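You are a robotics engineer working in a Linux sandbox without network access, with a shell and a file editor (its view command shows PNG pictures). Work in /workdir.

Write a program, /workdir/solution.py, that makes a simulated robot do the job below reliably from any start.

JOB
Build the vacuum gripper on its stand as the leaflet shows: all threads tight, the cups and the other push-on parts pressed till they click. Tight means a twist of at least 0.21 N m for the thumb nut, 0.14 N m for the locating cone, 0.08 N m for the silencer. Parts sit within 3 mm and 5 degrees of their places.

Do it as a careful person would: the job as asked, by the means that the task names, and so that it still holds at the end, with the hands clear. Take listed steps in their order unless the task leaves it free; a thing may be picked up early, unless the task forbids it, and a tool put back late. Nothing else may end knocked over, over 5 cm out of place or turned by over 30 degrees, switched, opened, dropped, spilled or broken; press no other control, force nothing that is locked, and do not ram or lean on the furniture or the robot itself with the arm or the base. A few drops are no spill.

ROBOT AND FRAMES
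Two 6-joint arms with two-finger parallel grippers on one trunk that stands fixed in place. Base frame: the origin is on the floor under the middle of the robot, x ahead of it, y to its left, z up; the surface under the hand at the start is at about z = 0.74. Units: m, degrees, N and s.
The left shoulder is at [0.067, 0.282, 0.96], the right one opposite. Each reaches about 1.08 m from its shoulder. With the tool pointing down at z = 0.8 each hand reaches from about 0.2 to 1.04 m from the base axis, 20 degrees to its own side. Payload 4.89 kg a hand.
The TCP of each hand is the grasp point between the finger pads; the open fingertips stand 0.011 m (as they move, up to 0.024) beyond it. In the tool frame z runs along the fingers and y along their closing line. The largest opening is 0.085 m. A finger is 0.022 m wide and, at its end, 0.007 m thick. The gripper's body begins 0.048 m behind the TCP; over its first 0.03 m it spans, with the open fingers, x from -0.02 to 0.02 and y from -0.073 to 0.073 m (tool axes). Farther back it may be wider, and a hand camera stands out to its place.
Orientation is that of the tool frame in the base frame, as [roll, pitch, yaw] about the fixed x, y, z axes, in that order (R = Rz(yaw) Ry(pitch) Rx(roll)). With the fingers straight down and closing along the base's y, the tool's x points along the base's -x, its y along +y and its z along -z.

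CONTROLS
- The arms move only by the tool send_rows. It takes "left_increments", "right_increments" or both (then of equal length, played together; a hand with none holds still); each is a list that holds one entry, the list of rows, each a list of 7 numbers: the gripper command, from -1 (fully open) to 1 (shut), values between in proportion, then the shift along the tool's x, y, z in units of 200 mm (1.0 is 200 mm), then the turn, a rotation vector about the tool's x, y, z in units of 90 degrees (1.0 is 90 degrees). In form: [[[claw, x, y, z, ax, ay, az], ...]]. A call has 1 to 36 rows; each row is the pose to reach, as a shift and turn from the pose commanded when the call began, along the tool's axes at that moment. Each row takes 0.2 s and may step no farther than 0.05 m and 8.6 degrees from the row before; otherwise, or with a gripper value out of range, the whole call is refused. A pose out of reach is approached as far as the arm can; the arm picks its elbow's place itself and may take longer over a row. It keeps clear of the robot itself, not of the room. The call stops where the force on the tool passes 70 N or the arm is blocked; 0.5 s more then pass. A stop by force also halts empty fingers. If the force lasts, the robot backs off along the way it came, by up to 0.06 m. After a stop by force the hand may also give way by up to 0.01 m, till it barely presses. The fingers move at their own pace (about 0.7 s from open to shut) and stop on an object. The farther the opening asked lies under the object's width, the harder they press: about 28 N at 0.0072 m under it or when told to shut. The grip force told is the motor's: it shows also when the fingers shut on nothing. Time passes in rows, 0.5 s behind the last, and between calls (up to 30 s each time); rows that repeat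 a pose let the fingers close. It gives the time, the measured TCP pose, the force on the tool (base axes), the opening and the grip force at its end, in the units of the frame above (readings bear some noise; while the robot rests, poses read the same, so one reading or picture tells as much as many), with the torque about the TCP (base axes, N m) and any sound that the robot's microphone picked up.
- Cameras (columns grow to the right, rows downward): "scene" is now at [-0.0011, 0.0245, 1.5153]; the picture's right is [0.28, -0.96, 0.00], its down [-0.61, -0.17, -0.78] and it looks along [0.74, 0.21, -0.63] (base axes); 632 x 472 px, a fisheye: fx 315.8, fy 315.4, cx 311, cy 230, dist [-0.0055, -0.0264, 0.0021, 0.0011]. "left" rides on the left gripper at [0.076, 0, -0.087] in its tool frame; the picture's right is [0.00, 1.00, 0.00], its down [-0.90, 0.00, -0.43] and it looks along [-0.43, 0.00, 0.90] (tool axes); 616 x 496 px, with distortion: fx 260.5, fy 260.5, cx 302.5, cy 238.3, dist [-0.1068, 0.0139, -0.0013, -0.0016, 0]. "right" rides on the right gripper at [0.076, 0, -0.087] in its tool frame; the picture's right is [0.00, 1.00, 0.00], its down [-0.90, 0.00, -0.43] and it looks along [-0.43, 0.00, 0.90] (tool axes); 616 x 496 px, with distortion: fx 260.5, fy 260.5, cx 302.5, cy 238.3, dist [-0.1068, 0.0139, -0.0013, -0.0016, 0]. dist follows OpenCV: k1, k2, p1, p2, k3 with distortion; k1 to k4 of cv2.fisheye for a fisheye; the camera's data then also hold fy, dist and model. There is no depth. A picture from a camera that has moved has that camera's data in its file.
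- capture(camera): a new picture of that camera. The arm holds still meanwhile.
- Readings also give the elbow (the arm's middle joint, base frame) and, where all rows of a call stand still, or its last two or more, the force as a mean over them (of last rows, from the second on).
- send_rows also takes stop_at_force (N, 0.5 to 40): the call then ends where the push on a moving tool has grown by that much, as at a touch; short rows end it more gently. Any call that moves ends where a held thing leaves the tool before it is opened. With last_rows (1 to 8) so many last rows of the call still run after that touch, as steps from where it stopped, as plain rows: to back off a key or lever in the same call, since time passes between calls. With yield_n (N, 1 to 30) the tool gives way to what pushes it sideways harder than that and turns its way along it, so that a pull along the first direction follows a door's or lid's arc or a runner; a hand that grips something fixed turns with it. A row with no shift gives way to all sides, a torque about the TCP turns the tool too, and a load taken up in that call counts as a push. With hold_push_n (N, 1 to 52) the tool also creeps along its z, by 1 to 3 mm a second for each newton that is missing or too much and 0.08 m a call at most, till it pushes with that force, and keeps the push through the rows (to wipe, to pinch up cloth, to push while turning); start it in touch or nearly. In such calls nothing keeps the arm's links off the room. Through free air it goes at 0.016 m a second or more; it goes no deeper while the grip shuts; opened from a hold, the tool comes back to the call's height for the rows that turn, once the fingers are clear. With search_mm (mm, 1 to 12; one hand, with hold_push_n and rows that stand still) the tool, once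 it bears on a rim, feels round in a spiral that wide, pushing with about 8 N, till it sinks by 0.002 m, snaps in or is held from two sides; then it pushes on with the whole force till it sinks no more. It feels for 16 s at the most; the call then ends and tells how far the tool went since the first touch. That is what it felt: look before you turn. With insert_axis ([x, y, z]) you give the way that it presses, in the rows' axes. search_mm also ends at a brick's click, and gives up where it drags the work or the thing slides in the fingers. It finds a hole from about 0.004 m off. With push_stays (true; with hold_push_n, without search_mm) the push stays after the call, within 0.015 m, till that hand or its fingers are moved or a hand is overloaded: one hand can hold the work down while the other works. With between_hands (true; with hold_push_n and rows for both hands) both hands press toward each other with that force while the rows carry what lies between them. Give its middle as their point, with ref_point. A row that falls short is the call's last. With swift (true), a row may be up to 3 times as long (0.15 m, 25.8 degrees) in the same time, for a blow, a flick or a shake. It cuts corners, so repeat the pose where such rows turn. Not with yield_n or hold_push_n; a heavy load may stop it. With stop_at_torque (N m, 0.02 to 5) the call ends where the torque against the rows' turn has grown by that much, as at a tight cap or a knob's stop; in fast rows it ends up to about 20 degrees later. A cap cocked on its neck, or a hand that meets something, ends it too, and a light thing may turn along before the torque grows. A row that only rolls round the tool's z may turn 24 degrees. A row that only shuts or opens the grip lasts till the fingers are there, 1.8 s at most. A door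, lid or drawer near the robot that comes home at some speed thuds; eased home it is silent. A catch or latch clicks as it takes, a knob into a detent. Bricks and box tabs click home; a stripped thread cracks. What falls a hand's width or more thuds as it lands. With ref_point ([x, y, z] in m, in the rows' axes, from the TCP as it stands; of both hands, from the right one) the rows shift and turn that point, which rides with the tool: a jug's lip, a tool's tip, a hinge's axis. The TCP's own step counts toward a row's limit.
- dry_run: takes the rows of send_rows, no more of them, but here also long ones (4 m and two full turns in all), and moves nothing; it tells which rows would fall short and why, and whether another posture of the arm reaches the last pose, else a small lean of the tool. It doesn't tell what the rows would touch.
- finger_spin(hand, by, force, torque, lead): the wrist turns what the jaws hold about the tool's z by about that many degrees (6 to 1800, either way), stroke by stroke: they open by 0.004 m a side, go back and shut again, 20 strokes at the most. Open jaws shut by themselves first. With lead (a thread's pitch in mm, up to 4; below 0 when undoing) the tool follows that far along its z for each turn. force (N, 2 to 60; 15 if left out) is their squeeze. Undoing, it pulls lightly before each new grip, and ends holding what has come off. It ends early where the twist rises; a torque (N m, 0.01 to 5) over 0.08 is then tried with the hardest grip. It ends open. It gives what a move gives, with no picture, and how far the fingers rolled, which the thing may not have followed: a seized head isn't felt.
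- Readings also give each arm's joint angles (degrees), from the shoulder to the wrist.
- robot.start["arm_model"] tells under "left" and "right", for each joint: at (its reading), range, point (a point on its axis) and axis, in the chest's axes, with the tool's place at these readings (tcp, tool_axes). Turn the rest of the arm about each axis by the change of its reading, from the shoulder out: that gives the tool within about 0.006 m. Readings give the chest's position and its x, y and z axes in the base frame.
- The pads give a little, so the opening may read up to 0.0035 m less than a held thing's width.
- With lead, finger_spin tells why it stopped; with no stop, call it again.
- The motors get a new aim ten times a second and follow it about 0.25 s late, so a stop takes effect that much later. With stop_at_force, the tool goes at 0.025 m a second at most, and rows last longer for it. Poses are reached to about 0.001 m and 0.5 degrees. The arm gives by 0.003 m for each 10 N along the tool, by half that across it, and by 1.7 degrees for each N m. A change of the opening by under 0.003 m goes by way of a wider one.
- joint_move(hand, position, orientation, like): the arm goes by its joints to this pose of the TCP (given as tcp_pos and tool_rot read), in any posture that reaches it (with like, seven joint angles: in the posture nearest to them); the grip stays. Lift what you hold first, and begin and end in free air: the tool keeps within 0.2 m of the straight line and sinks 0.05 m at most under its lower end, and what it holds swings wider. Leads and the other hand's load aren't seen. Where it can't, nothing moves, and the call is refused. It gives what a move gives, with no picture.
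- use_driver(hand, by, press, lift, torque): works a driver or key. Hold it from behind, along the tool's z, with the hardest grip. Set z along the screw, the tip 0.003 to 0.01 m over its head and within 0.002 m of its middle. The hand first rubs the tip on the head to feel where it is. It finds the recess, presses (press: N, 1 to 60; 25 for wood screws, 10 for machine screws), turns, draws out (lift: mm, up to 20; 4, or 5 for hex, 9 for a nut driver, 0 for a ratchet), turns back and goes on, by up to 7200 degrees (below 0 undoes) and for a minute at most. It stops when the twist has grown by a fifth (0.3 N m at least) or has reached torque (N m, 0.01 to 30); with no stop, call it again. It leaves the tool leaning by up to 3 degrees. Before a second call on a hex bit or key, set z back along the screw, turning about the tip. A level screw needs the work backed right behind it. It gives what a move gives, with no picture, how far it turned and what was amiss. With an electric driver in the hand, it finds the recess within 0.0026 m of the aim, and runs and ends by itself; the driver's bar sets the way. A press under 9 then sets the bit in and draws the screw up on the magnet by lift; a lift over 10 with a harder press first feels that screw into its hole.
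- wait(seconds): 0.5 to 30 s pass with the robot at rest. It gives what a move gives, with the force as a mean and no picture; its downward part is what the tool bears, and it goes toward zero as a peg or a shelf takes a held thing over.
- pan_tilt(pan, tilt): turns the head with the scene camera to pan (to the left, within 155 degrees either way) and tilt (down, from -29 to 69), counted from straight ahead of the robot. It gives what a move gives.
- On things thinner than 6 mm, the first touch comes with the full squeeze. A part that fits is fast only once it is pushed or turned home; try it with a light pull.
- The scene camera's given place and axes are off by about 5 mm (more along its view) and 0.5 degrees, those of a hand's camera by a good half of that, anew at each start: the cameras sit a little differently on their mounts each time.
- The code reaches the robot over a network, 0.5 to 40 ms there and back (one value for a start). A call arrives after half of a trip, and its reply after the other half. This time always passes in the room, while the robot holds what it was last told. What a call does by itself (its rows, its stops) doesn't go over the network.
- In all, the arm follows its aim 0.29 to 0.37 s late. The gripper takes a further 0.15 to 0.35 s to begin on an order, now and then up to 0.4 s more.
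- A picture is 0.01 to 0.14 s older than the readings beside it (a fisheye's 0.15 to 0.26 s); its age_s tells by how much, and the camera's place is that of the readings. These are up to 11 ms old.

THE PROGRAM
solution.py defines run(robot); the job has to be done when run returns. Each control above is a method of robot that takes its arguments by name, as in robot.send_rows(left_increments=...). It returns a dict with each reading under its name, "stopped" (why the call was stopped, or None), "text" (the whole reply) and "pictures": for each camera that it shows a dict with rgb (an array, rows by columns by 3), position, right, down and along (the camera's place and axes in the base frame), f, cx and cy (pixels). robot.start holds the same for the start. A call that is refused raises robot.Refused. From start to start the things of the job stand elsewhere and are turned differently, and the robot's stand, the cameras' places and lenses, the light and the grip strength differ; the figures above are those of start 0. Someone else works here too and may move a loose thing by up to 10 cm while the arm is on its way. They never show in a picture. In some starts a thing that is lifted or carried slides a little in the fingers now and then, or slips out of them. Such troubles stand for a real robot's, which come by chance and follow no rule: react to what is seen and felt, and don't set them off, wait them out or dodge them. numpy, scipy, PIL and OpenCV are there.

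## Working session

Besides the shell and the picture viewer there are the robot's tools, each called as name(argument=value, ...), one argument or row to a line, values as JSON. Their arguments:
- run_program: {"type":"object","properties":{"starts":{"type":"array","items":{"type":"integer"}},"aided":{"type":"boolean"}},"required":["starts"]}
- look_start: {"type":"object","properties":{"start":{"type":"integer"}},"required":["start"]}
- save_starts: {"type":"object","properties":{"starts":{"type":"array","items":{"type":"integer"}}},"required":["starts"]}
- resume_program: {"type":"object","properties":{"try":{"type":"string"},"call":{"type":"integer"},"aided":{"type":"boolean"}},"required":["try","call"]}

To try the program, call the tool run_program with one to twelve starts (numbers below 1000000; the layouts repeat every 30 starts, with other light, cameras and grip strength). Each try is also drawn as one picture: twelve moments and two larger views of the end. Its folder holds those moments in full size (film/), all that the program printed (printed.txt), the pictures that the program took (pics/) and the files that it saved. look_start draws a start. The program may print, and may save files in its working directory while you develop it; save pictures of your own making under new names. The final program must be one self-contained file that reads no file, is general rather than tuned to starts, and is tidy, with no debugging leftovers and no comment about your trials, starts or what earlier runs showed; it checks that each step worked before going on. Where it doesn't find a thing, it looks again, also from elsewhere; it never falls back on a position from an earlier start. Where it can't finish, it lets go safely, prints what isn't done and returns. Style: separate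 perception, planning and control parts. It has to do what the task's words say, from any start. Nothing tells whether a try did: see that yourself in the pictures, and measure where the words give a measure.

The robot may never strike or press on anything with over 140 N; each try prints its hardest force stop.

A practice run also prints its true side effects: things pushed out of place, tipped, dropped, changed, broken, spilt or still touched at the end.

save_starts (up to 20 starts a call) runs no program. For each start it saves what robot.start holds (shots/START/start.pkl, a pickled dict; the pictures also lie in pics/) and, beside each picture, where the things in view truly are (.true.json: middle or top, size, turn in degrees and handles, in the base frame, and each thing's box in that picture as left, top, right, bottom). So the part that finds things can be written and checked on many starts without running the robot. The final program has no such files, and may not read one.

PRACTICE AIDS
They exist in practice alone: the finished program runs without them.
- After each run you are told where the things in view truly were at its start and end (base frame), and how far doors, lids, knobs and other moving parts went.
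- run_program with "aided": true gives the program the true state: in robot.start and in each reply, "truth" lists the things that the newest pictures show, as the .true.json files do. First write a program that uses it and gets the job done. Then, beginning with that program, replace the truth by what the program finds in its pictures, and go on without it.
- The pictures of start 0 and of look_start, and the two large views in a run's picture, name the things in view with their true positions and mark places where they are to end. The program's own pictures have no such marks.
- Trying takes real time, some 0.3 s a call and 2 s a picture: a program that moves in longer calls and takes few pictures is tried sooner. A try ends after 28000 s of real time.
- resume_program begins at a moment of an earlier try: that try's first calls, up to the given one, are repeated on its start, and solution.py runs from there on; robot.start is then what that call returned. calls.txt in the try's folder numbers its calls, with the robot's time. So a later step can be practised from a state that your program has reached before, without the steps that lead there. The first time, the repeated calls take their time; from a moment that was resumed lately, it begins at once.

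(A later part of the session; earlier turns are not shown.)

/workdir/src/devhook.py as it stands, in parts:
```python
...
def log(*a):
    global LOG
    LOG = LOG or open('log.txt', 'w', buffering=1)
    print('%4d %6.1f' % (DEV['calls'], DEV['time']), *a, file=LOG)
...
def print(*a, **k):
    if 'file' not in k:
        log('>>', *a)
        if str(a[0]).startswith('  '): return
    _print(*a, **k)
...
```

```bash
cd /workdir; cat p/c_perception.py
```

```text
# ======================================================================================
# Perception
# ======================================================================================

SHADE_AXES = np.arange(-1.8, 2.6, 0.05), np.arange(-2.6, 2.0, 0.05), np.arange(-2.8, 1.6, 0.15)


def shades(image):
    """Each pixel's redness, blueness and lightness, as logarithms and counted from the bench's."""
    red, green, blue = cv2.split(cv2.log(image.astype(np.float32) + 8))
    layers = red - green, blue - green, (red + green + blue) / 3
    bench = (abs(layers[0] + layers[1] + 0.34) < 0.18) & (layers[2] > 3.9)
    return [layer - (np.median(layer[bench][::7]) if bench.any() else 0) for layer in layers]


@functools.cache
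def likelihoods():
    """For each paint and shade, how much less likely that paint is than the likeliest, as a logarithm."""
    tables = []
    for mixture in PAINTS.values():
        density = 0.0
        for weight, *shape in mixture:
            bells = [np.exp(-0.5 * ((axis - mean) / spread) ** 2) / spread for axis, mean, spread in zip(SHADE_AXES, shape[:3], shape[3:])]
            density = density + weight * np.einsum("i,j,k->ijk", *bells)
        tables.append(np.log(density + 0.5).ravel().astype(np.float32))
    return np.maximum(tables - np.max(tables, axis=0), -6).astype(np.float16)


def in_sight(middles, radius):
    """Whether balls, given in a camera's frame, may show in its picture and are near enough to tell much."""
    return (np.linalg.norm(middles, axis=-1) < 0.45 + radius) & (abs(middles[..., :2]).max(-1) < 1.4 * middles[..., 2] + 2 * radius)


class Camera:
    """A hand's camera: its lens, and how it sits on the tool."""

    def __init__(self, picture, tool):
        self.shape = picture["rgb"].shape[:2]
        self.focal, self.centre = np.array([picture["f"], picture["fy"]]), np.array([picture["cx"], picture["cy"]]) - 0.5
        self.bend = np.array(picture["dist"], float)
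        pose = frame(picture["position"])
        pose[:3, :3] = Rotation.from_matrix(np.array([picture["right"], picture["down"], picture["along"]]).T).as_matrix()
        self.mount = inverse(tool) @ pose
        matrix = np.array([[self.focal[0], 0, self.centre[0]], [0, self.focal[1], self.centre[1]], [0, 0, 1]])
        pixels = np.indices(self.shape, np.float32)[::-1].reshape(2, -1).T.reshape(-1, 1, 2).copy()
        flat = cv2.undistortPointsIter(pixels, matrix, self.bend, None, None, (cv2.TERM_CRITERIA_COUNT, 12, 0))
        self.rays = np.dstack([flat.reshape(*self.shape, 2), np.ones(self.shape, np.float32)])

    def project(self, points):
        """The pixels of points in the camera's frame."""
        k1, k2, p1, p2, k3 = map(float, self.bend)
        ahead = np.maximum(points[..., 2], 0.002)
        x, y = points[..., 0] / ahead, points[..., 1] / ahead
        square = x * x + y * y
        scale = 1 + square * (k1 + square * (k2 + square * k3)) + 2 * p1 * y + 2 * p2 * x
        return np.stack([(x * scale + p2 * square) * float(self.focal[0]) + float(self.centre[0]),
                         (y * scale + p1 * square) * float(self.focal[1]) + float(self.centre[1])], axis=-1)


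class View:
    """One picture from a hand, and how much of it the known things explain."""

    def __init__(self, camera, rgb, tool, gap):
        self.camera, self.tool = camera, tool
        self.image = cv2.GaussianBlur(rgb, (0, 0), 0.6)
        self.hand = Thing(Kind("hand", gripper(gap)), tool)
        self.shades = np.zeros(camera.shape, np.int32)
        for layer, axis in zip(shades(self.image), SHADE_AXES):
            self.shades = self.shades * len(axis) + np.clip(np.rint((layer - axis[0]) / (axis[1] - axis[0])), 0, len(axis) - 1).astype(np.int32)
        self.free = self.known = None

    @property
    def pose(self):
        return self.tool @ self.camera.mount

    def project(self, points):
        return self.camera.project(apply(inverse(self.pose), points))

    def cell(self, pixels, border=0):
        """Array indices of pixels, and which of them lie in the picture."""
        rows, columns = self.camera.shape
        u, v = pixels[..., 0], pixels[..., 1]
        inside = (u >= border) & (u <= columns - 1 - border) & (v >= border) & (v <= rows - 1 - border)
        return ((np.clip(v, 0, rows - 1) + 0.5).astype(np.int32), (np.clip(u, 0, columns - 1) + 0.5).astype(np.int32)), inside

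    def may_show(self, thing):
        return in_sight(apply(inverse(self.pose), thing.middle), thing.kind.radius)

    def likelihood(self, paint, where=slice(None)):
        return likelihoods()[list(PAINTS).index(paint)][self.shades[where]]

    def trace(self, thing, solid, grow):
        """The window of the picture in which a solid may show, and its depth there."""
        local = inverse(thing.pose) @ self.pose
        lattice = np.array(list(itertools.product(*np.linspace(solid.low - grow, solid.high + grow, 3).T)))
        pixels = self.camera.project(apply(inverse(local), lattice))
        first, last = (np.clip(corner, 0, self.camera.shape[::-1]).astype(int) for corner in (pixels.min(0) - 4, pixels.max(0) + 5))
        window = slice(first[1], last[1]), slice(first[0], last[0])
        return window, solid.depth(local[:3, 3].astype(np.float32), self.camera.rays[window] @ local[:3, :3].T.astype(np.float32), grow)

    def explain(self, bench, things):
        """Starts afresh: `free` is how far each ray over the bench runs unhindered, `known` how well its pixel is explained."""
        self.free, self.known = np.zeros(self.camera.shape, np.float16), np.maximum(self.likelihood("bench"), -4)
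        window, depth = self.trace(bench, bench.kind.solids[0], 0)
        self.free[window] = np.where(np.isfinite(depth), np.inf, 0)
        for thing in [self.hand, *things]:
            self.add(thing)

    def add(self, thing):
        for solid in thing.kind.solids:
            window, depth = self.trace(thing, solid, 0.012 if solid.paint == "paper" else 0.003)
            self.free[window] = np.minimum(self.free[window], depth * (1e-3 if solid.paint == "paper" else 1))
            self.known[window] = np.where(np.isfinite(depth), np.maximum(self.known[window], self.likelihood(solid.paint, window)), self.known[window])

    def shows_bench_for(self, thing):
        """Whether the bare bench shows where the thing should be."""
        points, _, paints = thing.kind.samples
        where, inside = self.cell(self.project(apply(thing.pose, points)))
        bare = self.likelihood("bench", where) > likelihoods()[paints, self.shades[where]] + 3
        return self.may_show(thing) and (inside & bare).mean() > 0.6


def find_bench(views):
    """The bench's top: the largest patch of its colour in the plane of the table."""
    cell, corner = 0.006, np.array([0.3, -1.1])
    grid = np.dstack([*(np.indices((230, 370)) * cell + corner[:, None, None]), np.full((230, 370), TABLE)])
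    green = np.zeros(grid.shape[:2], np.uint8)
    for view in views:
        where, inside = view.cell(view.project(grid))
        green += inside & (np.linalg.norm(grid - view.pose[:3, 3], axis=2) < 0.6) & (view.likelihood("bench", where) > view.likelihood("grey", where) + 4)
    labels, _ = ndimage.label(ndimage.binary_opening(green > 0, iterations=3))
    patch = np.argwhere(labels == np.bincount(labels.ravel())[1:].argmax() + 1)
    middle, sides, turn = cv2.minAreaRect((patch * cell + corner).astype(np.float32))
    xs, ys = (np.array([-1, 1]) * (side / 2 - 0.018) / MM for side in sides)
    return Thing(Kind("bench", [Box("bench", xs, ys, (-1, 0))]), frame((*middle, TABLE), (0, 0, turn)))


def evidence(views, kind, poses):
    """For each pose: how much better the pictures are explained with such a thing, from 1 (wholly) down."""
    points, normals, paints = kind.samples
    total, seen = np.zeros((2, len(poses)))
    for view in views:
        local = (inverse(view.pose) @ poses).astype(np.float32)
        near = in_sight(local[:, :3, :3] @ kind.middle + local[:, :3, 3], kind.radius)
        local = local[near]
        turned = local[:, :3, :3].transpose(0, 2, 1)
        places = (points + MM * normals).astype(np.float32) @ turned + local[:, None, :3, 3]
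        where, inside = view.cell(view.camera.project(places))
        facing = np.maximum(-np.einsum("hnk,hnk->hn", normals.astype(np.float32) @ turned, places), 0)
        facing *= (inside & (places[..., 2] < view.free[where])) / np.sqrt(np.einsum("hnk,hnk->hn", places, places))
        gain = likelihoods()[paints, view.shades[where]].astype(np.float32) - view.known[where]
        total[near] += (facing * gain).sum(1)
        seen[near] += facing.sum(1)
    return total / (seen + (3 if kind is LEAFLET else 0.1) * len(points)) / 4


def turned_about(poses, pivot, turns):
    """Poses, each turned about a point of its own by a rotation vector in the base's axes."""
    rotations = Rotation.from_rotvec(turns, degrees=True).as_matrix()
    result = poses.copy()
    result[:, :3, :3] = rotations @ poses[:, :3, :3]
    result[:, :3, 3] += (poses[:, :3, :3] - result[:, :3, :3]) @ pivot
    return result


def guesses(views, kind, tilts, aloft, headings, chance):
    """Poses that put a point of the thing on a pixel of its colour that nothing explains yet."""
    points, _, paints = kind.samples
    paint = kind.solids[0].paint
    points = points[paints == list(PAINTS).index(paint)]
    eyes, rays = [], []
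    for view in views:
        open_to_view = view.free > 0 if aloft else np.isinf(view.free)
        found = view.camera.rays[::2, ::2][(open_to_view & (view.likelihood(paint) - view.known > 2))[::2, ::2]]
        rays.append(found @ view.pose[:3, :3].T)
        eyes.append(np.tile(view.pose[:3, 3], (len(found), 1)))
    eyes, rays = np.vstack(eyes), np.vstack(rays)
    count = (4000 if aloft else 1200) if len(rays) else 0
    picks = chance.integers(max(len(rays), 1), size=count)
    poses = np.array([kind.resting(tilt) for tilt in tilts])[chance.integers(len(tilts), size=count)]
    poses = turned_about(poses, kind.middle, chance.uniform(*headings, (count, 1)) * UP)
    poses[:, 2, 3] += TABLE + (chance.uniform(0, 0.1, count) if aloft else 0)
    marks = np.einsum("hij,hj->hi", poses[:, :3, :3], points[chance.integers(len(points), size=count)]) + poses[:, :3, 3]
    poses[:, :3, 3] += eyes[picks] + rays[picks] * (marks[:, 2:] - eyes[picks, 2:]) / rays[picks, 2:] - marks
    return poses


def find(views, kind, tilts=(0,), aloft=False, headings=(-180, 180)):
    """The pose that the pictures speak for most, and how clearly. With `aloft` it need not lie on the bench."""
    chance = np.random.default_rng(1)
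    poses = guesses(views, kind, tilts, aloft, headings, chance)
    if not len(poses):
        return None, 0.0
    merits = np.concatenate([evidence(views, kind, poses[first:first + 500]) for first in range(0, len(poses), 500)])
    return climb(views, kind, poses[np.argsort(-merits)[:10]], aloft)


def climb(views, kind, best, aloft=False):
    """Improves the poses by ever smaller random steps, and gives the best with its evidence."""
    chance = np.random.default_rng(2)
    for spread in (0.3, 0.2, 0.15, 0.1, 0.06, 0.04, 0.02, 0.01):
        shifts, turns = chance.normal(size=(2, len(best) * 40, 3)) * spread * chance.random((2, len(best) * 40, 1))
        shifts[::40] = turns[::40] = 0
        poses = turned_about(np.repeat(best, 40, axis=0), kind.middle, np.degrees(turns) * (aloft, aloft, 1))
        poses[:, :3, 3] += shifts * kind.radius * (1, 1, aloft)
        merits = evidence(views, kind, poses)
        winners = merits.reshape(-1, 40).argmax(1) + 40 * np.arange(len(best))
        winners = winners[np.argsort(-merits[winners])][:max(2, len(best) - 3)]
        best = poses[winners]
    return best[0], float(merits[winners[0]])


def edge_offsets(image, pixels, normals, span):
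    """How far along its normal the likeliest edge lies from each pixel, and how strong it is."""
    offsets = np.arange(-span - 1, span + 1.01, 0.5)
    lines = pixels[:, None] + offsets[:, None] * normals[:, None]
    profile = sum(cv2.remap(image, (lines + aside * normals[:, None, ::-1] * (1, -1)).astype(np.float32), None, cv2.INTER_CUBIC)
                  .astype(np.float32) for aside in (-0.8, 0, 0.8)) / 3
    slope = np.linalg.norm(profile[:, 2:] - profile[:, :-2], axis=2)
    before, here, after, offsets = slope[:, :-2], slope[:, 1:-1], slope[:, 2:], offsets[2:-2]
    merit = np.where((here >= before) & (here > after), here, 0) * np.exp(-0.5 * (offsets / (0.6 * span)) ** 2)
    peak = np.arange(len(pixels)), merit.argmax(1)
    between = 0.25 * (before - after)[peak] / np.minimum((before - 2 * here + after)[peak], -1e-6)
    return offsets[peak[1]] + between, here[peak] * (merit[peak] > 0)


def sightings(view, thing, scene, span, solids=None, focus=None):
    """The thing's visible edge points, their normals in the picture, the offsets of the edges found, and weights."""
    eye = view.pose[:3, 3]
    rows = np.vstack([solid.edges(apply(inverse(thing.pose), eye)) for solid in solids or thing.kind.solids])
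    points = apply(thing.pose, rows[:, :3])
    keep = view.cell(view.project(points), span + 3)[1] & (np.linalg.norm(points - eye, axis=1) < 0.4)
    if focus is not None:
        keep &= np.linalg.norm(points - focus, axis=1) < 0.09
    rows, points = rows[keep], points[keep]
    rays, keep = points - eye, np.ones(len(points), bool)
    squared = np.einsum("nk,nk->n", rays, rays)
    for other in [view.hand, *scene]:
        toward = other.middle - eye
        near = np.linalg.norm(np.clip(rays @ toward / squared, 0, 1)[:, None] * rays - toward, axis=1) < other.kind.radius + 0.002
        if near.any():
            keep[near] &= other.depth(eye, rays[near], 0.001 if other is view.hand else -0.0003) > 1
    rows, points = rows[keep], points[keep]
    if not len(points):
        return points, np.zeros((0, 2)), np.zeros(0), np.zeros(0)
    pixels, tangents = view.project(points), rows[:, 3:6] @ thing.pose[:3, :3].T
    normals = (view.project(points + 1e-4 * tangents / np.linalg.norm(tangents, axis=1)[:, None]) - pixels)[:, ::-1] * (1, -1)
    normals /= np.linalg.norm(normals, axis=1)[:, None] + 1e-12
    offsets, strength = edge_offsets(view.image, pixels, normals, span)
    return points, normals, offsets, rows[:, 6] * np.minimum(strength / 25, 1) * (strength > 6)


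@dataclass
class Body:
    """Things that move as one. `slack` is how far (mm) and by how many degrees it may be off,
    along and about the axes of `pivot`."""
    things: list
    slack: tuple
    pivot: np.ndarray = None
    focus: np.ndarray = None
    moved: np.ndarray = field(default_factory=lambda: np.zeros(6))
    support: float = 0.0


def refine(views, bodies, scene, spans=(6, 3, 2), cameras=()):
    """Moves the bodies, and tunes the given cameras, till the outlines lie on the pictures' edges."""
    camera_slack = (3, 3, 3, 0.5, 0.5, 0.5)
    slack = np.concatenate([*(body.slack for body in bodies), *(camera_slack for _ in cameras)]) + 1e-4
    moved = np.zeros(len(slack))
    for span in spans:
        blocks, pivots = [], [frame(body.things[0].middle) if body.pivot is None else body.pivot for body in bodies]
        for (index, body), view in itertools.product(enumerate(bodies), views):
            for thing in filter(view.may_show, body.things):
                points, normals, offsets, weights = sightings(view, thing, scene, span, focus=body.focus)
                if len(points) < 4:
                    continue
                pixels = view.project(points)
                per_mm = np.stack([((view.project(points + 0.1 * MM * axis) - pixels) * normals).sum(1) * 10 for axis in np.eye(3)], 1)
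                columns, slopes = list(range(6 * index, 6 * index + 6)), [twist_slopes(points, per_mm, pivots[index])]
                if view.camera in cameras:
                    first = 6 * (len(bodies) + cameras.index(view.camera))
                    columns += range(first, first + 6)
                    slopes.append(-twist_slopes(points, per_mm, view.pose))
                blocks.append((index, np.array(columns), np.hstack(slopes), offsets, weights))
        step, fitting = np.zeros(len(slack)), np.zeros((len(bodies), 2))
        for tolerance in (span, span / 2, span / 3, span / 4, span / 4, span / 4):
            matrix, vector, fitting = np.diag(slack ** -2.0), -moved / slack ** 2, 0 * fitting
            for index, columns, slopes, offsets, weights in blocks:
                misses = offsets - slopes @ step[columns]
                weighted = slopes.T * weights / (1 + (misses / tolerance) ** 2) ** 1.5
                matrix[np.ix_(columns, columns)] += weighted @ slopes
                vector[columns] += weighted @ offsets
                fitting[index] += ((weights > 0) & (abs(misses) < 1)).sum(), len(weights)
            step = np.linalg.solve(matrix, vector)
        moved += step
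        for index, (body, pivot) in enumerate(zip(bodies, pivots)):
            twist = step[6 * index:6 * index + 6]
            motion = pivot @ frame(twist[:3] * MM, twist[3:]) @ inverse(pivot)
            body.moved, body.support = moved[6 * index:6 * index + 6], fitting[index, 0] / (fitting[index, 1] + 10)
            for thing in body.things:
                thing.pose = motion @ thing.pose
        for camera, change in zip(cameras, step[6 * len(bodies):].reshape(-1, 6)):
            camera.mount = camera.mount @ frame(change[:3] * MM, change[3:])


def twist_slopes(points, per_mm, pivot):
    """Pixels per mm and per degree of a motion along and about the pivot's axes."""
    levers = np.cross((points - pivot[:3, 3]) / MM, per_mm) * math.radians(1)
    return np.hstack([per_mm @ pivot[:3, :3], levers @ pivot[:3, :3]])


def match(views, thing, scene, solids=None):
    """How well a thing's outline, or that of some of its solids, lies on the pictures' edges."""
    fitting = count = 0
    for view in filter(lambda view: view.may_show(thing), views):
        _, _, offsets, weights = sightings(view, thing, scene, 3, solids)
        fitting, count = fitting + (weights * np.exp(-(offsets / 0.8) ** 2)).sum(), count + len(weights)
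    return fitting / (count + 10)


def explain(views, scene, things):
    for view in views:
        view.explain(scene.bench, things)


def settle_ends(views, thing, scene):
    """Turns a thing end for end if its pins, studs and holes match better so."""
    other = Thing(thing.kind, thing.pose @ frame(turn=(0, 0, 180)))
    thing.pose = max(thing, other, key=lambda one: match(views, one, [one, *scene.without(thing)], thing.kind.keys)).pose


def find_fixtures(views, scene):
    """Finds the bench, the leaflet and the stand; tells whether all are there."""
    scene.bench = find_bench(views)
    explain(views, scene, [])
    pose, clearness = find(views, LEAFLET, LEAFLET.tilts, headings=(-120, -60))
    if clearness < 0.05:
        return False
    leaflet = Thing(LEAFLET, pose)
    refine(views, [Body([leaflet], (30, 30, 0, 0, 0, 5))], [leaflet], (16, 10, 6, 3))
    scene.fixtures = [leaflet, Thing(PROP, frame(leaflet.pose[:3, 3], (0, 0, heading(leaflet.pose[:, 0]))))]
    explain(views, scene, scene.fixtures)
    pose, clearness = find(views, STAND)
    scene.stand = Thing(STAND, pose) if clearness > 0.25 else None
    return scene.stand is not None


def orient_stand(views, scene):
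    """The stand is nearly square: its pins tell along which side the beam goes."""
    stands = [Thing(STAND, scene.stand.pose @ frame(turn=(0, 0, turn))) for turn in (0, 90)]
    for stand in stands:
        refine(views, [Body([stand], (5, 5, 0, 0, 0, 3))], [stand, *scene.without(scene.stand)], (6, 4, 3))
    scene.stand = max(stands, key=lambda stand: match(views, stand, [stand], STAND.keys))


def track_assembly(views, scene, step=None):
    """Follows the beam, which has play on its pins, and then the part that carries a step's seat."""
    if STEPS[0] in scene.built:
        refine(views, [Body(scene.carried_by(STEPS[0]), (0.7, 0.7, 0, 0, 0, 1), scene.seat(STEPS[0]))], scene.things, (8, 5, 3))
    if step and step.host:
        slack = (0.4, 0.4, 0, 0, 0, 1.5 if step.host.kind is CROSS_ARM else 0.3)
        body = Body(scene.carried_by(step.host), slack, scene.seat(step.host), scene.seat(step)[:3, 3])
        refine(views, [body], scene.things, (6 if step.host.kind is CROSS_ARM else 3, 3, 2))


def track_loose(views, scene, part):
    """Finds a part exactly, near where it was; tells whether it is there."""
    rest = scene.without(part)
    explain(views, scene, rest)
    pose, clearness = climb(views, part.kind, part.pose[None])
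    options = [Thing(part.kind, pose), Thing(part.kind, part.pose)]
    for option in options:
        refine(views, [Body([option], (1.5, 1.5, 0, 0, 0, 2))], [option, *rest], (3, 2) if part.kind is SPRING else (5, 3, 2))
    part.pose = max(options, key=lambda option: fit(views, option, rest)).pose
    return clearness > 0.25 or match(views, part, scene.things) > 0.35 and not part.standing


def track_shift(views, others, part, shifts, slack, pivot):
    """Finds a part that may be off by one of the shifts."""
    options = [Thing(part.kind, shifted(part.pose, shift)) for shift in shifts]
    merits = [match(views, option, [option, *others]) - 0.7 * np.linalg.norm(shift) for option, shift in zip(options, shifts)]
    part.pose = options[np.argmax(merits)].pose
    refine(views, [Body([part], slack, pivot)], [part, *others], (3, 2))


def on_pin(views, others, step, seat):
    """A step's part as it is seen on its pin, at whatever height."""
    part = Thing(step.kind, seat)
    track_shift(views, others, part, np.arange(-0.002, step.entry + 0.002, 0.001)[:, None] * UP, (0.5, 0.5, 1, 2, 2, 2), seat)
    return part


def is_seated(views, scene, step):
    track_assembly(views, scene)
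    home, others = scene.built[step].pose, scene.without(scene.built[step])
    seen = on_pin(views, others, step, home)
    off = np.linalg.norm((seen.pose - home)[:3, 3])
    return match(views, seen, [seen, *others]) > 0.2 and seen.tilt < 4 and off < (0.005 if step.kind is SPRING else 0.003)


def fit(views, thing, others):
    """How well a thing's colours and its outline agree with the pictures."""
    return evidence(views, thing.kind, thing.pose[None])[0] + match(views, thing, [thing, *others])


def find_parts(views, scene, cameras):
    """Finds the parts that stand on the bench, the large ones first, and tunes the cameras on them."""
    for kinds in ((BEAM, CROSS_ARM, EJECTOR), (CONE, SENSOR, FILTER, PLUG, NUT, CUP, SILENCER, SPRING)):
        explain(views, scene, scene.things)
        for kind in [kind for kind in kinds for _ in range(scene.lacking().count(kind))]:
            pose, clearness = find(views, kind)
            if clearness > 0.4 and scene.inland(pose[:3, 3]) > -0.01:
                scene.loose.append(Thing(kind, pose))
                for view in views:
                    view.add(scene.loose[-1])
        slack, spans = ((5, 5, 0, 0, 0, 3), (10, 7, 4, 3)) if BEAM in kinds else ((1, 1, 0, 0, 0, 1), (4, 3, 2))
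        refine(views, [Body([thing], slack) for thing in [scene.stand, *scene.loose]], scene.things, spans, cameras)
    for thing in [scene.stand, *scene.loose]:
        if thing.kind.keys:
            settle_ends(views, thing, scene)


def check_parts(views, scene):
    """Forgets the parts that are not where they were, and those that had fallen."""
    track_assembly(views, scene)
    if all(step.joint in ("rest", "loose") for step in scene.built):
        for step in [step for step in STEPS if step in scene.built]:
            if step.host not in (None, *scene.built) or match(views, scene.built[step], scene.things) < 0.25:
                del scene.built[step]
    explain(views, scene, scene.without(*scene.loose))
    scene.loose = [part for part in scene.loose if part.standing and evidence(views, part.kind, part.pose[None])[0] > 0.35]


def suspects(views, scene, kind):
    """Where a missing part may be, the likeliest place first: on the bench, on top of other things, or on its seat."""
    explain(views, scene, scene.things)
    seats = [scene.seat(step) for step in scene.free_seats(kind)[:1]]
    for _ in range(4):
        on_top, clearness = find(views, kind, kind.tilts, aloft=True)
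        options = [find(views, kind, kind.tilts), (on_top, clearness - 0.1), *((seat, 0.3) for seat in seats)]
        pose, clearness = max(options, key=lambda option: option[1])
        if clearness < 0.12:
            return
        yield Thing(kind, pose)
        seats = [seat for seat in seats if seat is not pose]
        for view in views:
            view.add(Thing(kind, pose))


def identify(views, scene, kind):
    """Tells from close views how a missing part rests, if it is there at all."""
    track_assembly(views, scene)
    explain(views, scene, scene.things)
    options = [(on_pin(views, scene.things, step, scene.seat(step)), 0.0) for step in scene.free_seats(kind)[:1]]
    for tilts, aloft in [*(((tilt,), False) for tilt in kind.tilts), (kind.tilts, True)]:
        pose, clearness = find(views, kind, tilts, aloft)
        if clearness < 0.05:
            continue
        turned = turned_about(pose[None], kind.middle, 180 * UP)[0]
        poses = [pose, pose @ kind.end_for_end] if kind.round and aloft else [pose, turned] if not kind.round or tilts[0] % 180 else [pose]
        for pose in poses:
            part = Thing(kind, climb(views, kind, pose[None], aloft)[0])
            refine(views, [Body([part], (3, 3, 3 * aloft, 6 * aloft, 6 * aloft, 6))], [part, *scene.things], (7, 5, 3, 2))
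            options.append((part, 0.12 * aloft))
    merits = [fit(views, part, scene.things) - handicap for part, handicap in options]
    if max(merits, default=0) < 0.3:
        return None
    part = options[np.argmax(merits)][0]
    if kind.keys:
        settle_ends(views, part, scene)
    return part
```

```bash
cd /workdir; cat lg.sh; awk '$1>=188 && $1<=232' runs/026_start61/log.txt | cut -c1-170
```

```text
#!/bin/bash
# lg.sh RUN from to [grep]
awk -v a=$2 -v b=$3 '$1>=a && $1<=b' /workdir/runs/$1/log.txt | sed -E "s/ +/ /g; s/\{'stop_at_force': ([0-9.]+)\}/F\1/; s/\{'hold_push_n': ([0-9.]+)\}/P\1/; s/stopped in row ([0-9]+) \((left|right) hand\): /STOP\1 /; s/truth-belief/tb/g; s/Grip\(side=|pitch=|flipped=|lying=//g; s/\{'by.*\} //; s/the twist at the wrist rose to the torque asked for/TIGHT/; s/; the commanded pose is now the measured one//; s/(left|right) joints allow a turn about the tool.s z of: \[[^]]*\]//; s/ \[[0-9. -]+\] d\[/ d[/; s/, / /g" | grep -E "${4:-.}" | cut -c1-${W:-190}
 188  345.6     . l 6  [857.2  73.7 901.3] d[ 0.9 -0.9 29.2] f [-0.5, 0.8, -0.8] m -0.01 g 20.9 N 20.3
 190  346.6   load moved [-0.4  0.2 -0.1] [-0.1 -0.7 -0. ] truth-belief [ 0.8 -0.4] foot 0 yaw -32.0/133.0 tilt 1 | host truth-belief [-0.5  0.3] foot 0 yaw -90.0/-89.9 t
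 191  348.5     . l 5 {'stop_at_force': 3.0} [856.6  74.5 885.3] d[ 0.2  0.4 13.1] f [0.1, -0.2, 0.1] m -0.01 g 20.9 N 19.6
 192  349.4     . l 1  [856.6  74.4 884.2] d[ 0.2  0.3 12. ] f [0.1, 0.1, -0.3] m -0.02 g 20.9 N 20.0
 193  351.1     . l 10 {'stop_at_force': 3.0} [856.2  74.4 879.8] d[-0.2  0.3  7.6] f [-2.1, 0.0, -1.3] m 0.01 g 20.9 N 19.2 stopped in row 5 (left hand): F
 194  352.5     . l 4 {'hold_push_n': 4} [855.9  74.4 876.2] d[-0.5  0.3  4. ] f [-1.6, 1.3, 2.0] m -0.01 g 20.9 N 20.0
 194  352.5 VARIANT 0
 195  354.0     . l 4 {'hold_push_n': 3} [855.9  74.4 876.2] d[-0.5  0.3  4. ] f [-1.8, 1.7, 2.7] m [0.06, 0.03, 0.03] g 20.9 N 19.9
 195  354.0   screw
 196  355.9     . l 6 {'hold_push_n': 4, 'yield_n': 1} [855.4  74.3 875.9] d[0.6 0.6 3.7] f [0.1, 0.1, 3.3] m [0.02, 0.05, 0.04] g 20.9 N 19.5
 197  357.8     . l 6 {'hold_push_n': 4, 'yield_n': 1} [855.3  75.  875.9] d[ 1.2 -0.4  3.7] f [-1.2, 0.9, 3.5] m [0.01, 0.05, 0.02] g 20.9 N 19.9
 198  359.7     . l 6 {'hold_push_n': 4, 'yield_n': 1} [855.6  75.4 875.5] d[ 0.1 -1.1  3.3] f [3.6, -1.5, 4.4] m [-0.03, 0.08, 0.01] g 20.9 N 20.0
 199  361.4     . l 5 {'hold_push_n': 4, 'yield_n': 1} [855.9  74.5 875. ] d[-0.9 -0.8  2.8] f [-1.4, -0.2, 3.1] m [0.01, 0.04, 0.02] g 20.9 N 19.9
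 200  362.7     . l 1  [855.8  74.7 873.1]  f [-0.7, 0.2, -0.3] m [-0.01, 0.01, 0.01] g 30.2 N 0.0
 201  367.4     . l 20  [855.3  75.3 872.3]  f [-0.1, 0.1, 0.6] m [0.02, -0.02, 0.0] g 30.2 N 0.0
 202  372.1     . l 20  [855.4  74.6 872.4]  f [0.3, -0.2, 0.4] m [0.01, 0.0, -0.01] g 30.2 N 0.0
 203  374.5     . l 7 {'yield_n': 1} [855.3  74.7 872.4]  f [0.9, 0.9, -0.7] m [0.0, -0.04, -0.01] g 20.8 N 20.3
 204  376.4     . l 6 {'hold_push_n': 4, 'yield_n': 1} [855.4  74.8 872.1]  f [-0.2, 0.6, 2.1] m [0.01, 0.04, 0.02] g 20.8 N 19.9
 205  378.3     . l 6 {'hold_push_n': 4, 'yield_n': 1} [855.3  74.8 872. ]  f [-1.3, -0.3, 2.2] m [-0.18, 0.07, 0.04] g 20.8 N 19.9
 206  380.2     . l 6 {'hold_push_n': 4, 'yield_n': 1} [855.3  74.8 871.7]  f [-0.4, 0.2, 4.2] m [0.08, 0.06, 0.01] g 20.8 N 19.7
 207  382.1     . l 6 {'hold_push_n': 4, 'yield_n': 1} [855.3  74.7 871.5]  f [-1.7, 1.1, 4.5] m [0.04, 0.04, 0.01] g 20.8 N 20.3
 208  383.8     . l 1  [855.3  74.7 871.5]  f [0.3, -0.3, -0.3] m [-0.01, 0.02, -0.01] g 30.0 N 0.0
 209  388.5     . l 20  [854.7  75.6 869.5]  f [0.7, -0.3, -0.4] m [0.0, 0.0, 0.01] g 30.0 N 0.0
 210  393.2     . l 20  [855.1  75.2 870.7]  f [0.8, -0.4, 0.2] m [-0.01, 0.0, -0.01] g 30.0 N 0.1
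 211  395.9     . l 7 {'yield_n': 1} [855.2  75.1 870.8]  f [0.2, 0.2, -0.2] m [0.03, 0.0, 0.02] g 20.8 N 20.4
 212  397.8     . l 6 {'hold_push_n': 4, 'yield_n': 1} [855.6  75.2 870.5]  f [-1.3, -0.4, 3.9] m [0.01, 0.01, 0.02] g 20.8 N 20.2
 213  399.7     . l 6 {'hold_push_n': 4, 'yield_n': 1} [855.7  74.6 870. ]  f [-1.6, -1.0, 4.9] m [-0.02, 0.14, 0.04] g 20.8 N 20.7
 214  401.6     . l 6 {'hold_push_n': 4, 'yield_n': 1} [855.4  74.3 869.8]  f [0.5, -0.2, 3.7] m [0.0, 0.04, 0.02] g 20.8 N 21.0
 215  403.5     . l 6 {'hold_push_n': 4, 'yield_n': 1} [855.2  74.5 869.5]  f [-0.6, -0.5, 3.7] m [-0.03, -0.01, 0.0] g 20.8 N 20.8
 216  405.2     . l 1  [855.2  74.6 867.6]  f [0.2, 0.0, -0.5] m [0.01, -0.01, -0.02] g 30.2 N 0.0
 217  409.9     . l 20  [855.4  74.9 869.3]  f [0.8, -1.1, -0.1] m [0.02, -0.03, -0.04] g 30.2 N 0.1
 218  414.6     . l 20  [855.4  74.6 871.4]  f [-0.1, -0.2, 0.8] m [0.0, -0.05, -0.01] g 30.2 N 0.1
 219  417.1     . l 7 {'yield_n': 1} [855.4  74.5 871.4]  f [-0.4, -0.6, 1.0] m [0.03, 0.01, 0.0] g 20.7 N 20.4
 220  419.0     . l 6 {'hold_push_n': 4, 'yield_n': 1} [854.9  74.3 871.1]  f [-0.1, 0.6, 4.6] m [-0.01, 0.01, 0.02] g 20.7 N 20.4
 221  420.9     . l 6 {'hold_push_n': 4, 'yield_n': 1} [855.4  74.7 870.7]  f [-0.1, 0.5, 3.5] m [0.0, 0.03, 0.14] g 20.4 N 21.1
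 222  421.8     . l 1 {'hold_push_n': 4, 'yield_n': 1} [855.5  74.6 870.6]  f [-1.0, 0.4, 3.4] m [0.01, 0.02, 0.18] g 20.9 N 21.2
 223  422.7     . l 1 {'hold_push_n': 4, 'yield_n': 1} [855.1  74.8 870.5]  f [-2.7, 0.6, 2.9] m [0.04, 0.0, 0.23] g 20.9 N 20.9
 224  423.6     . l 1 {'hold_push_n': 4, 'yield_n': 1} [854.7  75.  870.4]  f [-2.0, 1.4, 4.2] m [0.02, 0.03, 0.27] g 20.9 N 21.0
 224  423.6   tighten
 225  425.1     . l 1  [854.7  75.  870.4]  f [0.0, 0.0, 0.2] m [-0.01, 0.02, -0.03] g 29.8 N 0.2
 226  429.8     . l 20  [855.8  74.5 870.5]  f [-0.6, -0.3, -0.1] m [0.0, 0.02, -0.01] g 29.8 N 0.0
 227  430.9     . l 2  [855.8  74.5 870.5]  f [0.2, 0.5, 0.2] m [0.0, 0.03, 0.0] g 29.8 N 0.1
 228  433.4     . l 7 {'yield_n': 1} [855.6  74.3 870.6]  f [0.5, 0.3, 0.5] m [0.04, 0.0, -0.06] g 20.7 N 19.9
 229  434.2     . l 1 {'hold_push_n': 4, 'yield_n': 1} [855.8  74.1 870.6]  f [-0.9, -0.1, 3.7] m [0.01, 0.0, 0.15] g 20.4 N 20.5
 230  435.1     . l 1 {'hold_push_n': 4, 'yield_n': 1} [855.9  74.  870.5]  f [-0.6, 0.0, 4.2] m [-0.02, 0.01, 0.18] g 21.0 N 19.4
 230  435.1 RESULT 0 ok
 231  436.4     . l 1  [855.6  75.  868.3]  f [-0.7, -0.3, 1.0] m [-0.02, 0.02, 0.04] g 30.2 N 0.1
 232  441.1     . l 20  [856.   74.7 869.4]  f [0.3, 0.7, 0.1] m [0.0, 0.01, 0.0] g 30.2 N 0.0
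```

```bash
cd /workdir; awk '$1>=245 && $1<=268' runs/026_start61/log.txt | cut -c1-150; echo ......; awk '$1>=326 && $1<=351' runs/026_start61/log.txt | cut -c1-170
```

```text
 245  477.4     . l 7 {'yield_n': 1} [855.6  74.7 872.9]  f [0.2, 0.3, -0.4] m [0.03, -0.02, -0.03] g 20.7 N 20.4
 245  477.4 VARIANT 1
 246  478.9     . l 4 {'hold_push_n': 3} [855.6  74.7 872.9]  f [-0.6, 0.1, 2.5] m [0.03, -0.01, -0.03] g 20.7 N 20.6
 246  478.9   screw
 247  480.8     . l 6 {'yield_n': 1} [855.2  74.7 872.6]  f [-0.3, 0.0, -0.1] m [-0.01, 0.02, 0.01] g 20.7 N 20.1
 248  482.7     . l 6 {'yield_n': 1} [855.1  75.1 872.1]  f [0.3, 0.0, 0.4] m [0.03, 0.03, 0.02] g 20.7 N 20.4
 249  484.6     . l 6 {'yield_n': 1} [855.4  75.3 871.9]  f [-0.1, -0.1, -0.2] m [-0.04, -0.04, 0.02] g 20.7 N 20.6
 250  486.2     . l 5 {'yield_n': 1} [855.6  75.1 871.6]  f [-0.4, 0.5, -0.3] m [0.02, -0.01, 0.02] g 20.7 N 20.5
 251  487.7     . l 1  [855.6  75.1 872.6]  f [0.0, -0.5, 1.0] m [0.0, -0.02, 0.0] g 30.1 N 0.0
 252  492.4     . l 20  [855.2  74.6 872.6]  f [0.2, -0.3, -0.9] m [0.02, 0.0, -0.02] g 30.1 N 0.1
 253  497.1     . l 20  [855.6  75.2 873.2]  f [-0.3, -0.1, -0.6] m [0.0, 0.01, 0.0] g 30.1 N 0.1
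 254  499.6     . l 7 {'yield_n': 1} [855.6  75.1 873.3]  f [-1.0, -1.0, 0.0] m [0.0, 0.02, 0.01] g 20.8 N 20.6
 255  501.5     . l 6 {'yield_n': 1} [855.7  75.1 873. ]  f [-0.2, 0.5, -1.1] m [-0.03, 0.03, 0.02] g 20.8 N 20.0
 256  503.4     . l 6 {'yield_n': 1} [855.7  75.  872.7]  f [-1.2, 0.2, -0.2] m [0.0, -0.01, 0.0] g 20.8 N 20.7
 257  505.3     . l 6 {'yield_n': 1} [855.3  74.9 872.3]  f [-1.1, -0.1, -0.2] m [0.01, -0.03, 0.03] g 20.8 N 20.6
 258  507.0     . l 5 {'yield_n': 1} [855.6  74.9 872.8]  f [0.2, 0.3, 0.3] m [-0.02, 0.02, 0.12] g 20.8 N 21.5
 259  507.9     . l 1 {'yield_n': 1} [855.7  74.9 872.8]  f [0.5, 0.2, 0.3] m [-0.05, 0.01, 0.12] g 20.3 N 21.2
 260  508.7     . l 1 {'yield_n': 1} [855.7  74.9 872.8]  f [-0.6, -0.1, -0.4] m [0.02, -0.01, 0.24] g 20.8 N 20.4
 261  509.6     . l 1 {'yield_n': 1} [855.4  74.9 872.8]  f [-1.1, -0.1, -0.5] m [0.04, 0.01, 0.28] g 20.8 N 21.2
 261  509.6   tighten
 262  510.9     . l 1  [855.4  74.9 872.8]  f [-0.4, -0.5, -0.9] m [0.02, 0.02, 0.01] g 29.9 N 0.1
 263  515.6     . l 20  [855.5  74.6 872.5]  f [0.3, 0.1, -0.1] m [-0.02, 0.03, -0.02] g 29.9 N 0.1
 264  520.3     . l 20  [855.5  74.4 873.4]  f [0.7, -0.6, 1.0] m [0.04, 0.0, -0.01] g 29.9 N 0.0
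 265  521.2     . l 1  [855.5  74.4 873.5]  f [-0.1, 0.0, -0.5] m [-0.01, -0.04, -0.01] g 29.9 N 0.1
 266  523.7     . l 7 {'yield_n': 1} [855.7  74.7 873.7]  f [0.8, 0.4, 1.1] m [-0.03, 0.01, -0.03] g 20.9 N 20.2
 267  524.6     . l 1 {'yield_n': 1} [855.9  74.5 873.7]  f [1.7, -0.5, 0.1] m [0.0, -0.04, 0.12] g 20.1 N 20.2
 268  525.5     . l 1 {'yield_n': 1} [856.2  74.1 874. ]  f [2.5, -0.5, 0.3] m [0.0, -0.06, 0.16] g 20.8 N 20.4
 268  525.5 RESULT 1 ok
......
 327  647.1   on_pin silencer 1 match 0.69 [-0.1 -0.1  1.8] [-0.4  0.9 -0. ]
 327  647.1   built silencer truth-belief [0.  0.3] foot 1 yaw -31.0/-90.2 tilt 0
 327  647.1 STEP right cone cpu 63
 327  647.1   take cone [ 726. -234.  740.] tilt 0 ('right', 0, 0, 0) cost 0.0 to right cone
 328  652.3     . l 20  [621.  380.1 985.7]  f [0.5, 0.7, 0.0] m [-0.01, 0.0, -0.01] g 30.1 N 0.0
 329  655.0     . l 10  [ 451.6  602.  1043.7]  f [0.2, -0.6, -0.2] m [-0.03, 0.02, 0.0] g 30.1 N 0.0
 330  658.9     . r 16  [ 728.4 -234.9  842.7]  f [0.1, 0.4, 0.9] m [0.0, 0.01, 0.0] g 33.2 N 0.1
 333  661.0     . r 1  [ 729.6 -234.9  840.6]  f [0.1, 0.7, 0.4] m [-0.02, 0.0, 0.03] g 33.2 N 0.1
 334  661.9     . r 1  [ 728.4 -233.8  840.4]  f [0.2, -0.6, 0.9] m [-0.02, -0.02, 0.01] g 33.2 N 0.0
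 335  662.8     . r 1  [ 726.9 -233.8  841.3]  f [-1.2, 0.4, 0.0] m [0.0, 0.0, -0.02] g 33.2 N 0.1
 336  665.6     . r 11 {'stop_at_force': 4} [ 726.6 -232.6  787.8]  f [-0.8, -0.4, 0.1] m [0.0, 0.01, 0.0] g 33.2 N 0.0
 336  665.6   close moved [0.3 0.  0. ] truth-belief [ 0.5 -0.4] foot -0 yaw -152.0/3.9 tilt 0
 337  667.1     . r 1  [ 726.7 -232.4  788.9]  f [0.1, -0.1, 0.2] m [0.0, 0.01, -0.02] g 23.9 N 42.9
 337  667.1   mate
 338  672.1     . r 20  [ 836.2 -174.6  849.6] d[-18.1 -80.8 -10.3] f [-0.6, -0.5, 0.5] m [-0.01, 0.04, -0.01] g 23.8 N 42.8
 339  674.2     . r 7  [852.5 -97.1 890.7] d[-1.8 -3.9 30.9] f [-0.9, -8.6, 4.5] m [-0.65, 0.09, -0.04] g 23.8 N 42.8
 341  675.2   load moved [ 0.2 -0.1 -5.9] [0.  0.2 0. ] truth-belief [ 0.3 -3.7] foot -18 yaw 14.0/161.6 tilt 13 | host truth-belief [-0.1  0.2] foot -0 yaw -90.0/-90.1 t
 342  676.5     . r 3 {'stop_at_force': 3.0} [853.2 -96.3 889.1] d[-1.9 -4.1 23.3] f [-2.0, -3.9, -0.9] m [-0.27, 0.11, -0.02] g 23.4 N 42.4 stopped in row 3 (right hand)
 343  677.4     . r 1  [854.7 -91.5 896. ] d[ 0.5  2.7 30.3] f [-1.2, 0.7, 0.0] m [0.07, 0.04, 0.02] g 23.4 N 42.7
 345  678.4   load moved [0.1 0.  2.3] [ 0.   0.1 -0. ] truth-belief [-0.3 -2.9] foot -21 yaw 14.0/161.8 tilt 13 | host truth-belief [-0.2 -0.7] foot -0 yaw -90.0/-90.1 t
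 346  679.8     . r 5 {'stop_at_force': 3.0} [854.5 -91.4 893.8] d[ 0.3  2.9 30.4] f [-1.1, 0.0, 1.6] m [-0.02, 0.04, -0.02] g 23.4 N 43.2 stopped in row 3 (right hand): 
 347  680.7     . r 1  [855.  -93.1 893.8] d[ 0.1  0.3 30.4] f [0.7, 0.3, 0.4] m [-0.02, 0.05, -0.02] g 23.4 N 43.0
 349  681.7   load moved [ 0.1  0.  -8.9] [ 0.   0.1 -0. ] truth-belief [-0.4 -3.1] foot -12 yaw 14.0/161.4 tilt 14 | host truth-belief [-0.4 -0.7] foot 0 yaw -90.0/-90.1
 350  683.2     . r 3 {'stop_at_force': 3.0} [855.  -93.5 893.1] d[ 0.2  0.  20.8] f [-0.3, 0.8, 3.1] m [0.04, 0.02, -0.01] g 23.4 N 42.8 stopped in row 3 (right hand): F
 350  683.2 >> Taking stock again, because the right cone did not go on its pin.
 350  683.2   let_go
 350  683.2   lower
 351  688.2     . r 20  [ 760.3 -139.6  820.7] d[-94.6 -46.6 -51.6] f [0.5, -0.4, -1.0] m [0.0, 0.0, 0.01] g 23.4 N 43.0
```

```bash
cd /workdir; cat > t6.py <<'EOF'
import re,sys,numpy as np
for run in sys.argv[1:]:
    v=None; out={}
    for l in open(f'runs/{run}/log.txt'):
        if 'VARIANT' in l: v=int(l.split()[-1]); out[v]=[]
        elif 'RESULT' in l: v=None
        elif v is not None and ' m [' in l and 'N 0.' not in l:
            p=np.array(re.search(r'\[([-0-9. ]+)\] ',l[l.index('. '):]).group(1).split(),float)/1000
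            f=np.array(eval(re.search(r'f (\[[^]]*\])',l).group(1))); m=np.array(eval(re.search(r'm (\[[^]]*\])',l).group(1)))
            M=m+np.cross([0,0,p[2]-.811],f)
            out[v].append(np.hypot(*M[:2]))
    for v,o in out.items(): print(run,v,len(o),np.round(np.percentile(o,[50,90,100]),2))
EOF
python t6.py 026_start61 026_start63; W=130 ./lg.sh 026_start63 455 492; W=200 ./lg.sh 026_start61 351 420 'take|>>|surveyed|suspect|identified|load|close'
```

```text
026_start61 0 24 [0.06 0.15 0.32]
026_start61 1 16 [0.07 0.09 0.1 ]
026_start61 2 8 [0.07 0.14 0.21]
026_start61 3 9 [0.05 0.09 0.12]
026_start63 2 25 [0.06 0.15 0.18]
026_start63 3 25 [0.07 0.15 0.17]
026_start63 0 15 [0.07 0.16 0.19]
026_start63 1 15 [0.06 0.14 0.17]
 455 891.8 . r 10 F3.0 d[ 0.5 -0.5 8.6] f [-0.3 0.0 -0.3] m [0.01 0.04 0.0] g 24.1 N 41.2 STOP4 F
 456 893.2 . r 4 P4 d[ 0.6 -0.2 3.8] f [-1.5 -0.6 2.0] m [0.07 0.06 0.01] g 24.1 N 40.5
 456 893.2 screw
 457 895.1 . r 6 {'hold_push_n': 4 'yield_n': 1} d[ 1.9 -0. 3.3] f [-1.6 0.7 2.0] m [-0.1 0.25 0.03] g 24.1 N 40.5
 458 896.9 . r 6 {'hold_push_n': 4 'yield_n': 1} d[ 2.2 -0.5 2.6] f [0.7 0.8 3.0] m [0.02 0.3 0.05] g 24.1 N 40.9
 459 898.8 . r 6 {'hold_push_n': 4 'yield_n': 1} d[ 2. -1. 1.7] f [3.0 2.4 3.2] m [0.1 0.32 0.04] g 24.1 N 40.5
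 460 900.4 . r 5 {'hold_push_n': 4 'yield_n': 1} d[ 1.3 -1. 1.6] f [1.4 -0.1 4.8] m [0.13 0.34 0.03] g 24.1 N 40.8
 461 902.5 . r 1 [ 855.5 -194. 862.2] f [1.5 0.2 -0.1] m [-0.03 -0.02 0.04] g 33.6 N 0.1
 462 907.1 . r 20 [ 854.1 -193.9 859.9] f [0.4 -0.4 0.0] m [-0.01 0.02 -0.01] g 33.6 N 0.1
 463 911.8 . r 20 [ 852.3 -193.9 860. ] f [-0.2 0.2 0.1] m [0.0 0.0 -0.05] g 33.6 N 0.0
 464 914.0 . r 7 {'yield_n': 1} [ 852.3 -193.7 860.2] f [1.0 -0.4 0.3] m [0.01 -0.01 0.02] g 24.2 N 15.3
 465 915.8 . r 6 {'hold_push_n': 4 'yield_n': 1} [ 853.4 -192.6 858.7] f [2.3 0.6 3.4] m [-0.01 0.12 0.01] g 24.2 N 14.7
 466 917.7 . r 6 {'hold_push_n': 4 'yield_n': 1} [ 855. -194.5 858.3] f [1.7 -3.7 4.7] m [0.03 0.06 0.06] g 24.2 N 15.2
 467 919.5 . r 6 {'hold_push_n': 4 'yield_n': 1} [ 854. -196.1 858.5] f [-0.9 -2.8 3.9] m [-0.06 0.08 0.04] g 24.2 N 15.2
 468 921.3 . r 6 {'hold_push_n': 4 'yield_n': 1} [ 853.4 -195.7 858.1] f [-1.7 1.4 2.3] m [0.1 0.05 0.0] g 24.2 N 15.3
 469 922.6 . r 1 [ 853.6 -196.7 855.9] f [-0.8 -0.1 -0.1] m [0.03 0.03 0.04] g 33.0 N 0.0
 470 927.2 . r 20 [ 853.8 -196. 856.9] f [-0.1 1.1 -0.4] m [0.02 0.0 -0.02] g 33.0 N 0.1
 471 931.9 . r 20 [ 852.9 -195.1 856.8] f [-0.3 0.1 0.6] m [0.0 0.02 0.01] g 33.0 N 0.1
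 472 934.3 . r 7 {'yield_n': 1} [ 853.2 -194. 856.9] f [0.3 1.2 -0.1] m [0.0 0.05 0.0] g 23.9 N 12.9
 473 936.1 . r 6 {'hold_push_n': 4 'yield_n': 1} [ 853.9 -193.2 855.7] f [1.1 2.2 2.2] m [0.11 0.1 0.0] g 23.9 N 14.3
 474 938.0 . r 6 {'hold_push_n': 4 'yield_n': 1} [ 854.8 -194.4 855.5] f [-0.5 -3.1 4.0] m [-0.05 0.1 0.04] g 23.9 N 14.2
 475 939.8 . r 6 {'hold_push_n': 4 'yield_n': 1} [ 854. -195.9 855.3] f [-1.3 -1.4 3.5] m [-0.08 0.0 0.04] g 23.9 N 13.4
 476 941.5 . r 5 {'hold_push_n': 4 'yield_n': 1} [ 853.6 -195.9 854.6] f [0.0 0.5 4.0] m [0.11 0.08 0.03] g 23.9 N 13.6
 477 942.9 . r 1 [ 853.4 -195.9 853.4] f [0.2 -0.1 0.5] m [-0.01 0.0 -0.01] g 32.9 N 0.1
 478 947.5 . r 20 [ 853.2 -194.3 855.7] f [-0.5 -1.4 0.4] m [0.0 0.0 0.05] g 32.9 N 0.0
 479 952.2 . r 20 [ 853.7 -194.4 858.6] f [0.0 0.5 0.9] m [0.0 0.0 -0.03] g 32.9 N 0.1
 480 954.6 . r 7 {'yield_n': 1} [ 853.8 -194.1 858.8] f [1.0 0.8 -0.9] m [-0.01 -0.03 0.01] g 24.0 N 12.4
 481 956.4 . r 6 {'hold_push_n': 4 'yield_n': 1} [ 854.4 -193.8 857.7] f [1.6 -0.6 3.1] m [0.03 0.04 0.04] g 24.0 N 12.5
 482 958.9 . r 6 {'hold_push_n': 4 'yield_n': 1} [ 854.6 -194.4 856.9] f [-0.4 0.8 2.8] m [-0.04 -0.02 0.24] g 24.0 N 16.0
 483 959.8 . r 1 {'hold_push_n': 4 'yield_n': 1} [ 854.7 -194.5 856.8] f [-0.2 -0.7 3.8] m [0.02 0.03 0.25] g 24.0 N 16.4
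 484 960.6 . r 1 {'hold_push_n': 4 'yield_n': 1} [ 855.1 -194.5 856.7] f [0.8 -2.8 4.4] m [-0.01 -0.02 0.24] g 24.0 N 17.0
 485 961.4 . r 1 {'hold_push_n': 4 'yield_n': 1} [ 855.2 -194.6 856.6] f [-0.5 -0.6 4.1] m [-0.02 0.04 0.24] g 24.0 N 16.5
 485 961.4 tighten
 486 963.1 . r 1 [ 855. -194.4 856.5] f [0.0 -0.1 0.3] m [0.0 0.0 0.03] g 33.0 N 0.0
 487 967.7 . r 20 [ 852.8 -193.8 857.8] f [0.4 0.0 0.2] m [0.03 0.02 -0.03] g 33.0 N 0.2
 488 968.8 . r 2 [ 852.1 -193.9 857.9] f [-0.1 0.1 0.0] m [-0.02 0.01 -0.01] g 33.0 N 0.1
 489 971.4 . r 7 {'yield_n': 1} [ 852.1 -193.7 858.7] f [0.2 0.6 0.5] m [0.01 -0.03 0.03] g 23.5 N 23.8
 490 972.2 . r 1 {'hold_push_n': 4 'yield_n': 1} [ 852.3 -193.8 858.6] f [-1.0 -0.5 3.8] m [0.02 0.01 0.42] g 24.1 N 23.4
 491 973.5 . r 1 [ 852.6 -193.8 856.8] f [-0.3 -0.2 -0.3] m [-0.01 0.01 0.0] g 32.6 N 0.1
 492 974.7 . r 3 [ 851.3 -192.8 911. ] f [-0.6 -0.4 -0.7] m [-0.01 -0.01 0.02] g 32.6 N 0.1
 492 974.7 inspect
 354 691.9 load moved [ 0. 0. -11.3] [-0. -0.1 0. ] tb [-1.1 3.6] foot -1 yaw -143.0/4.1 tilt 14 | host 
```

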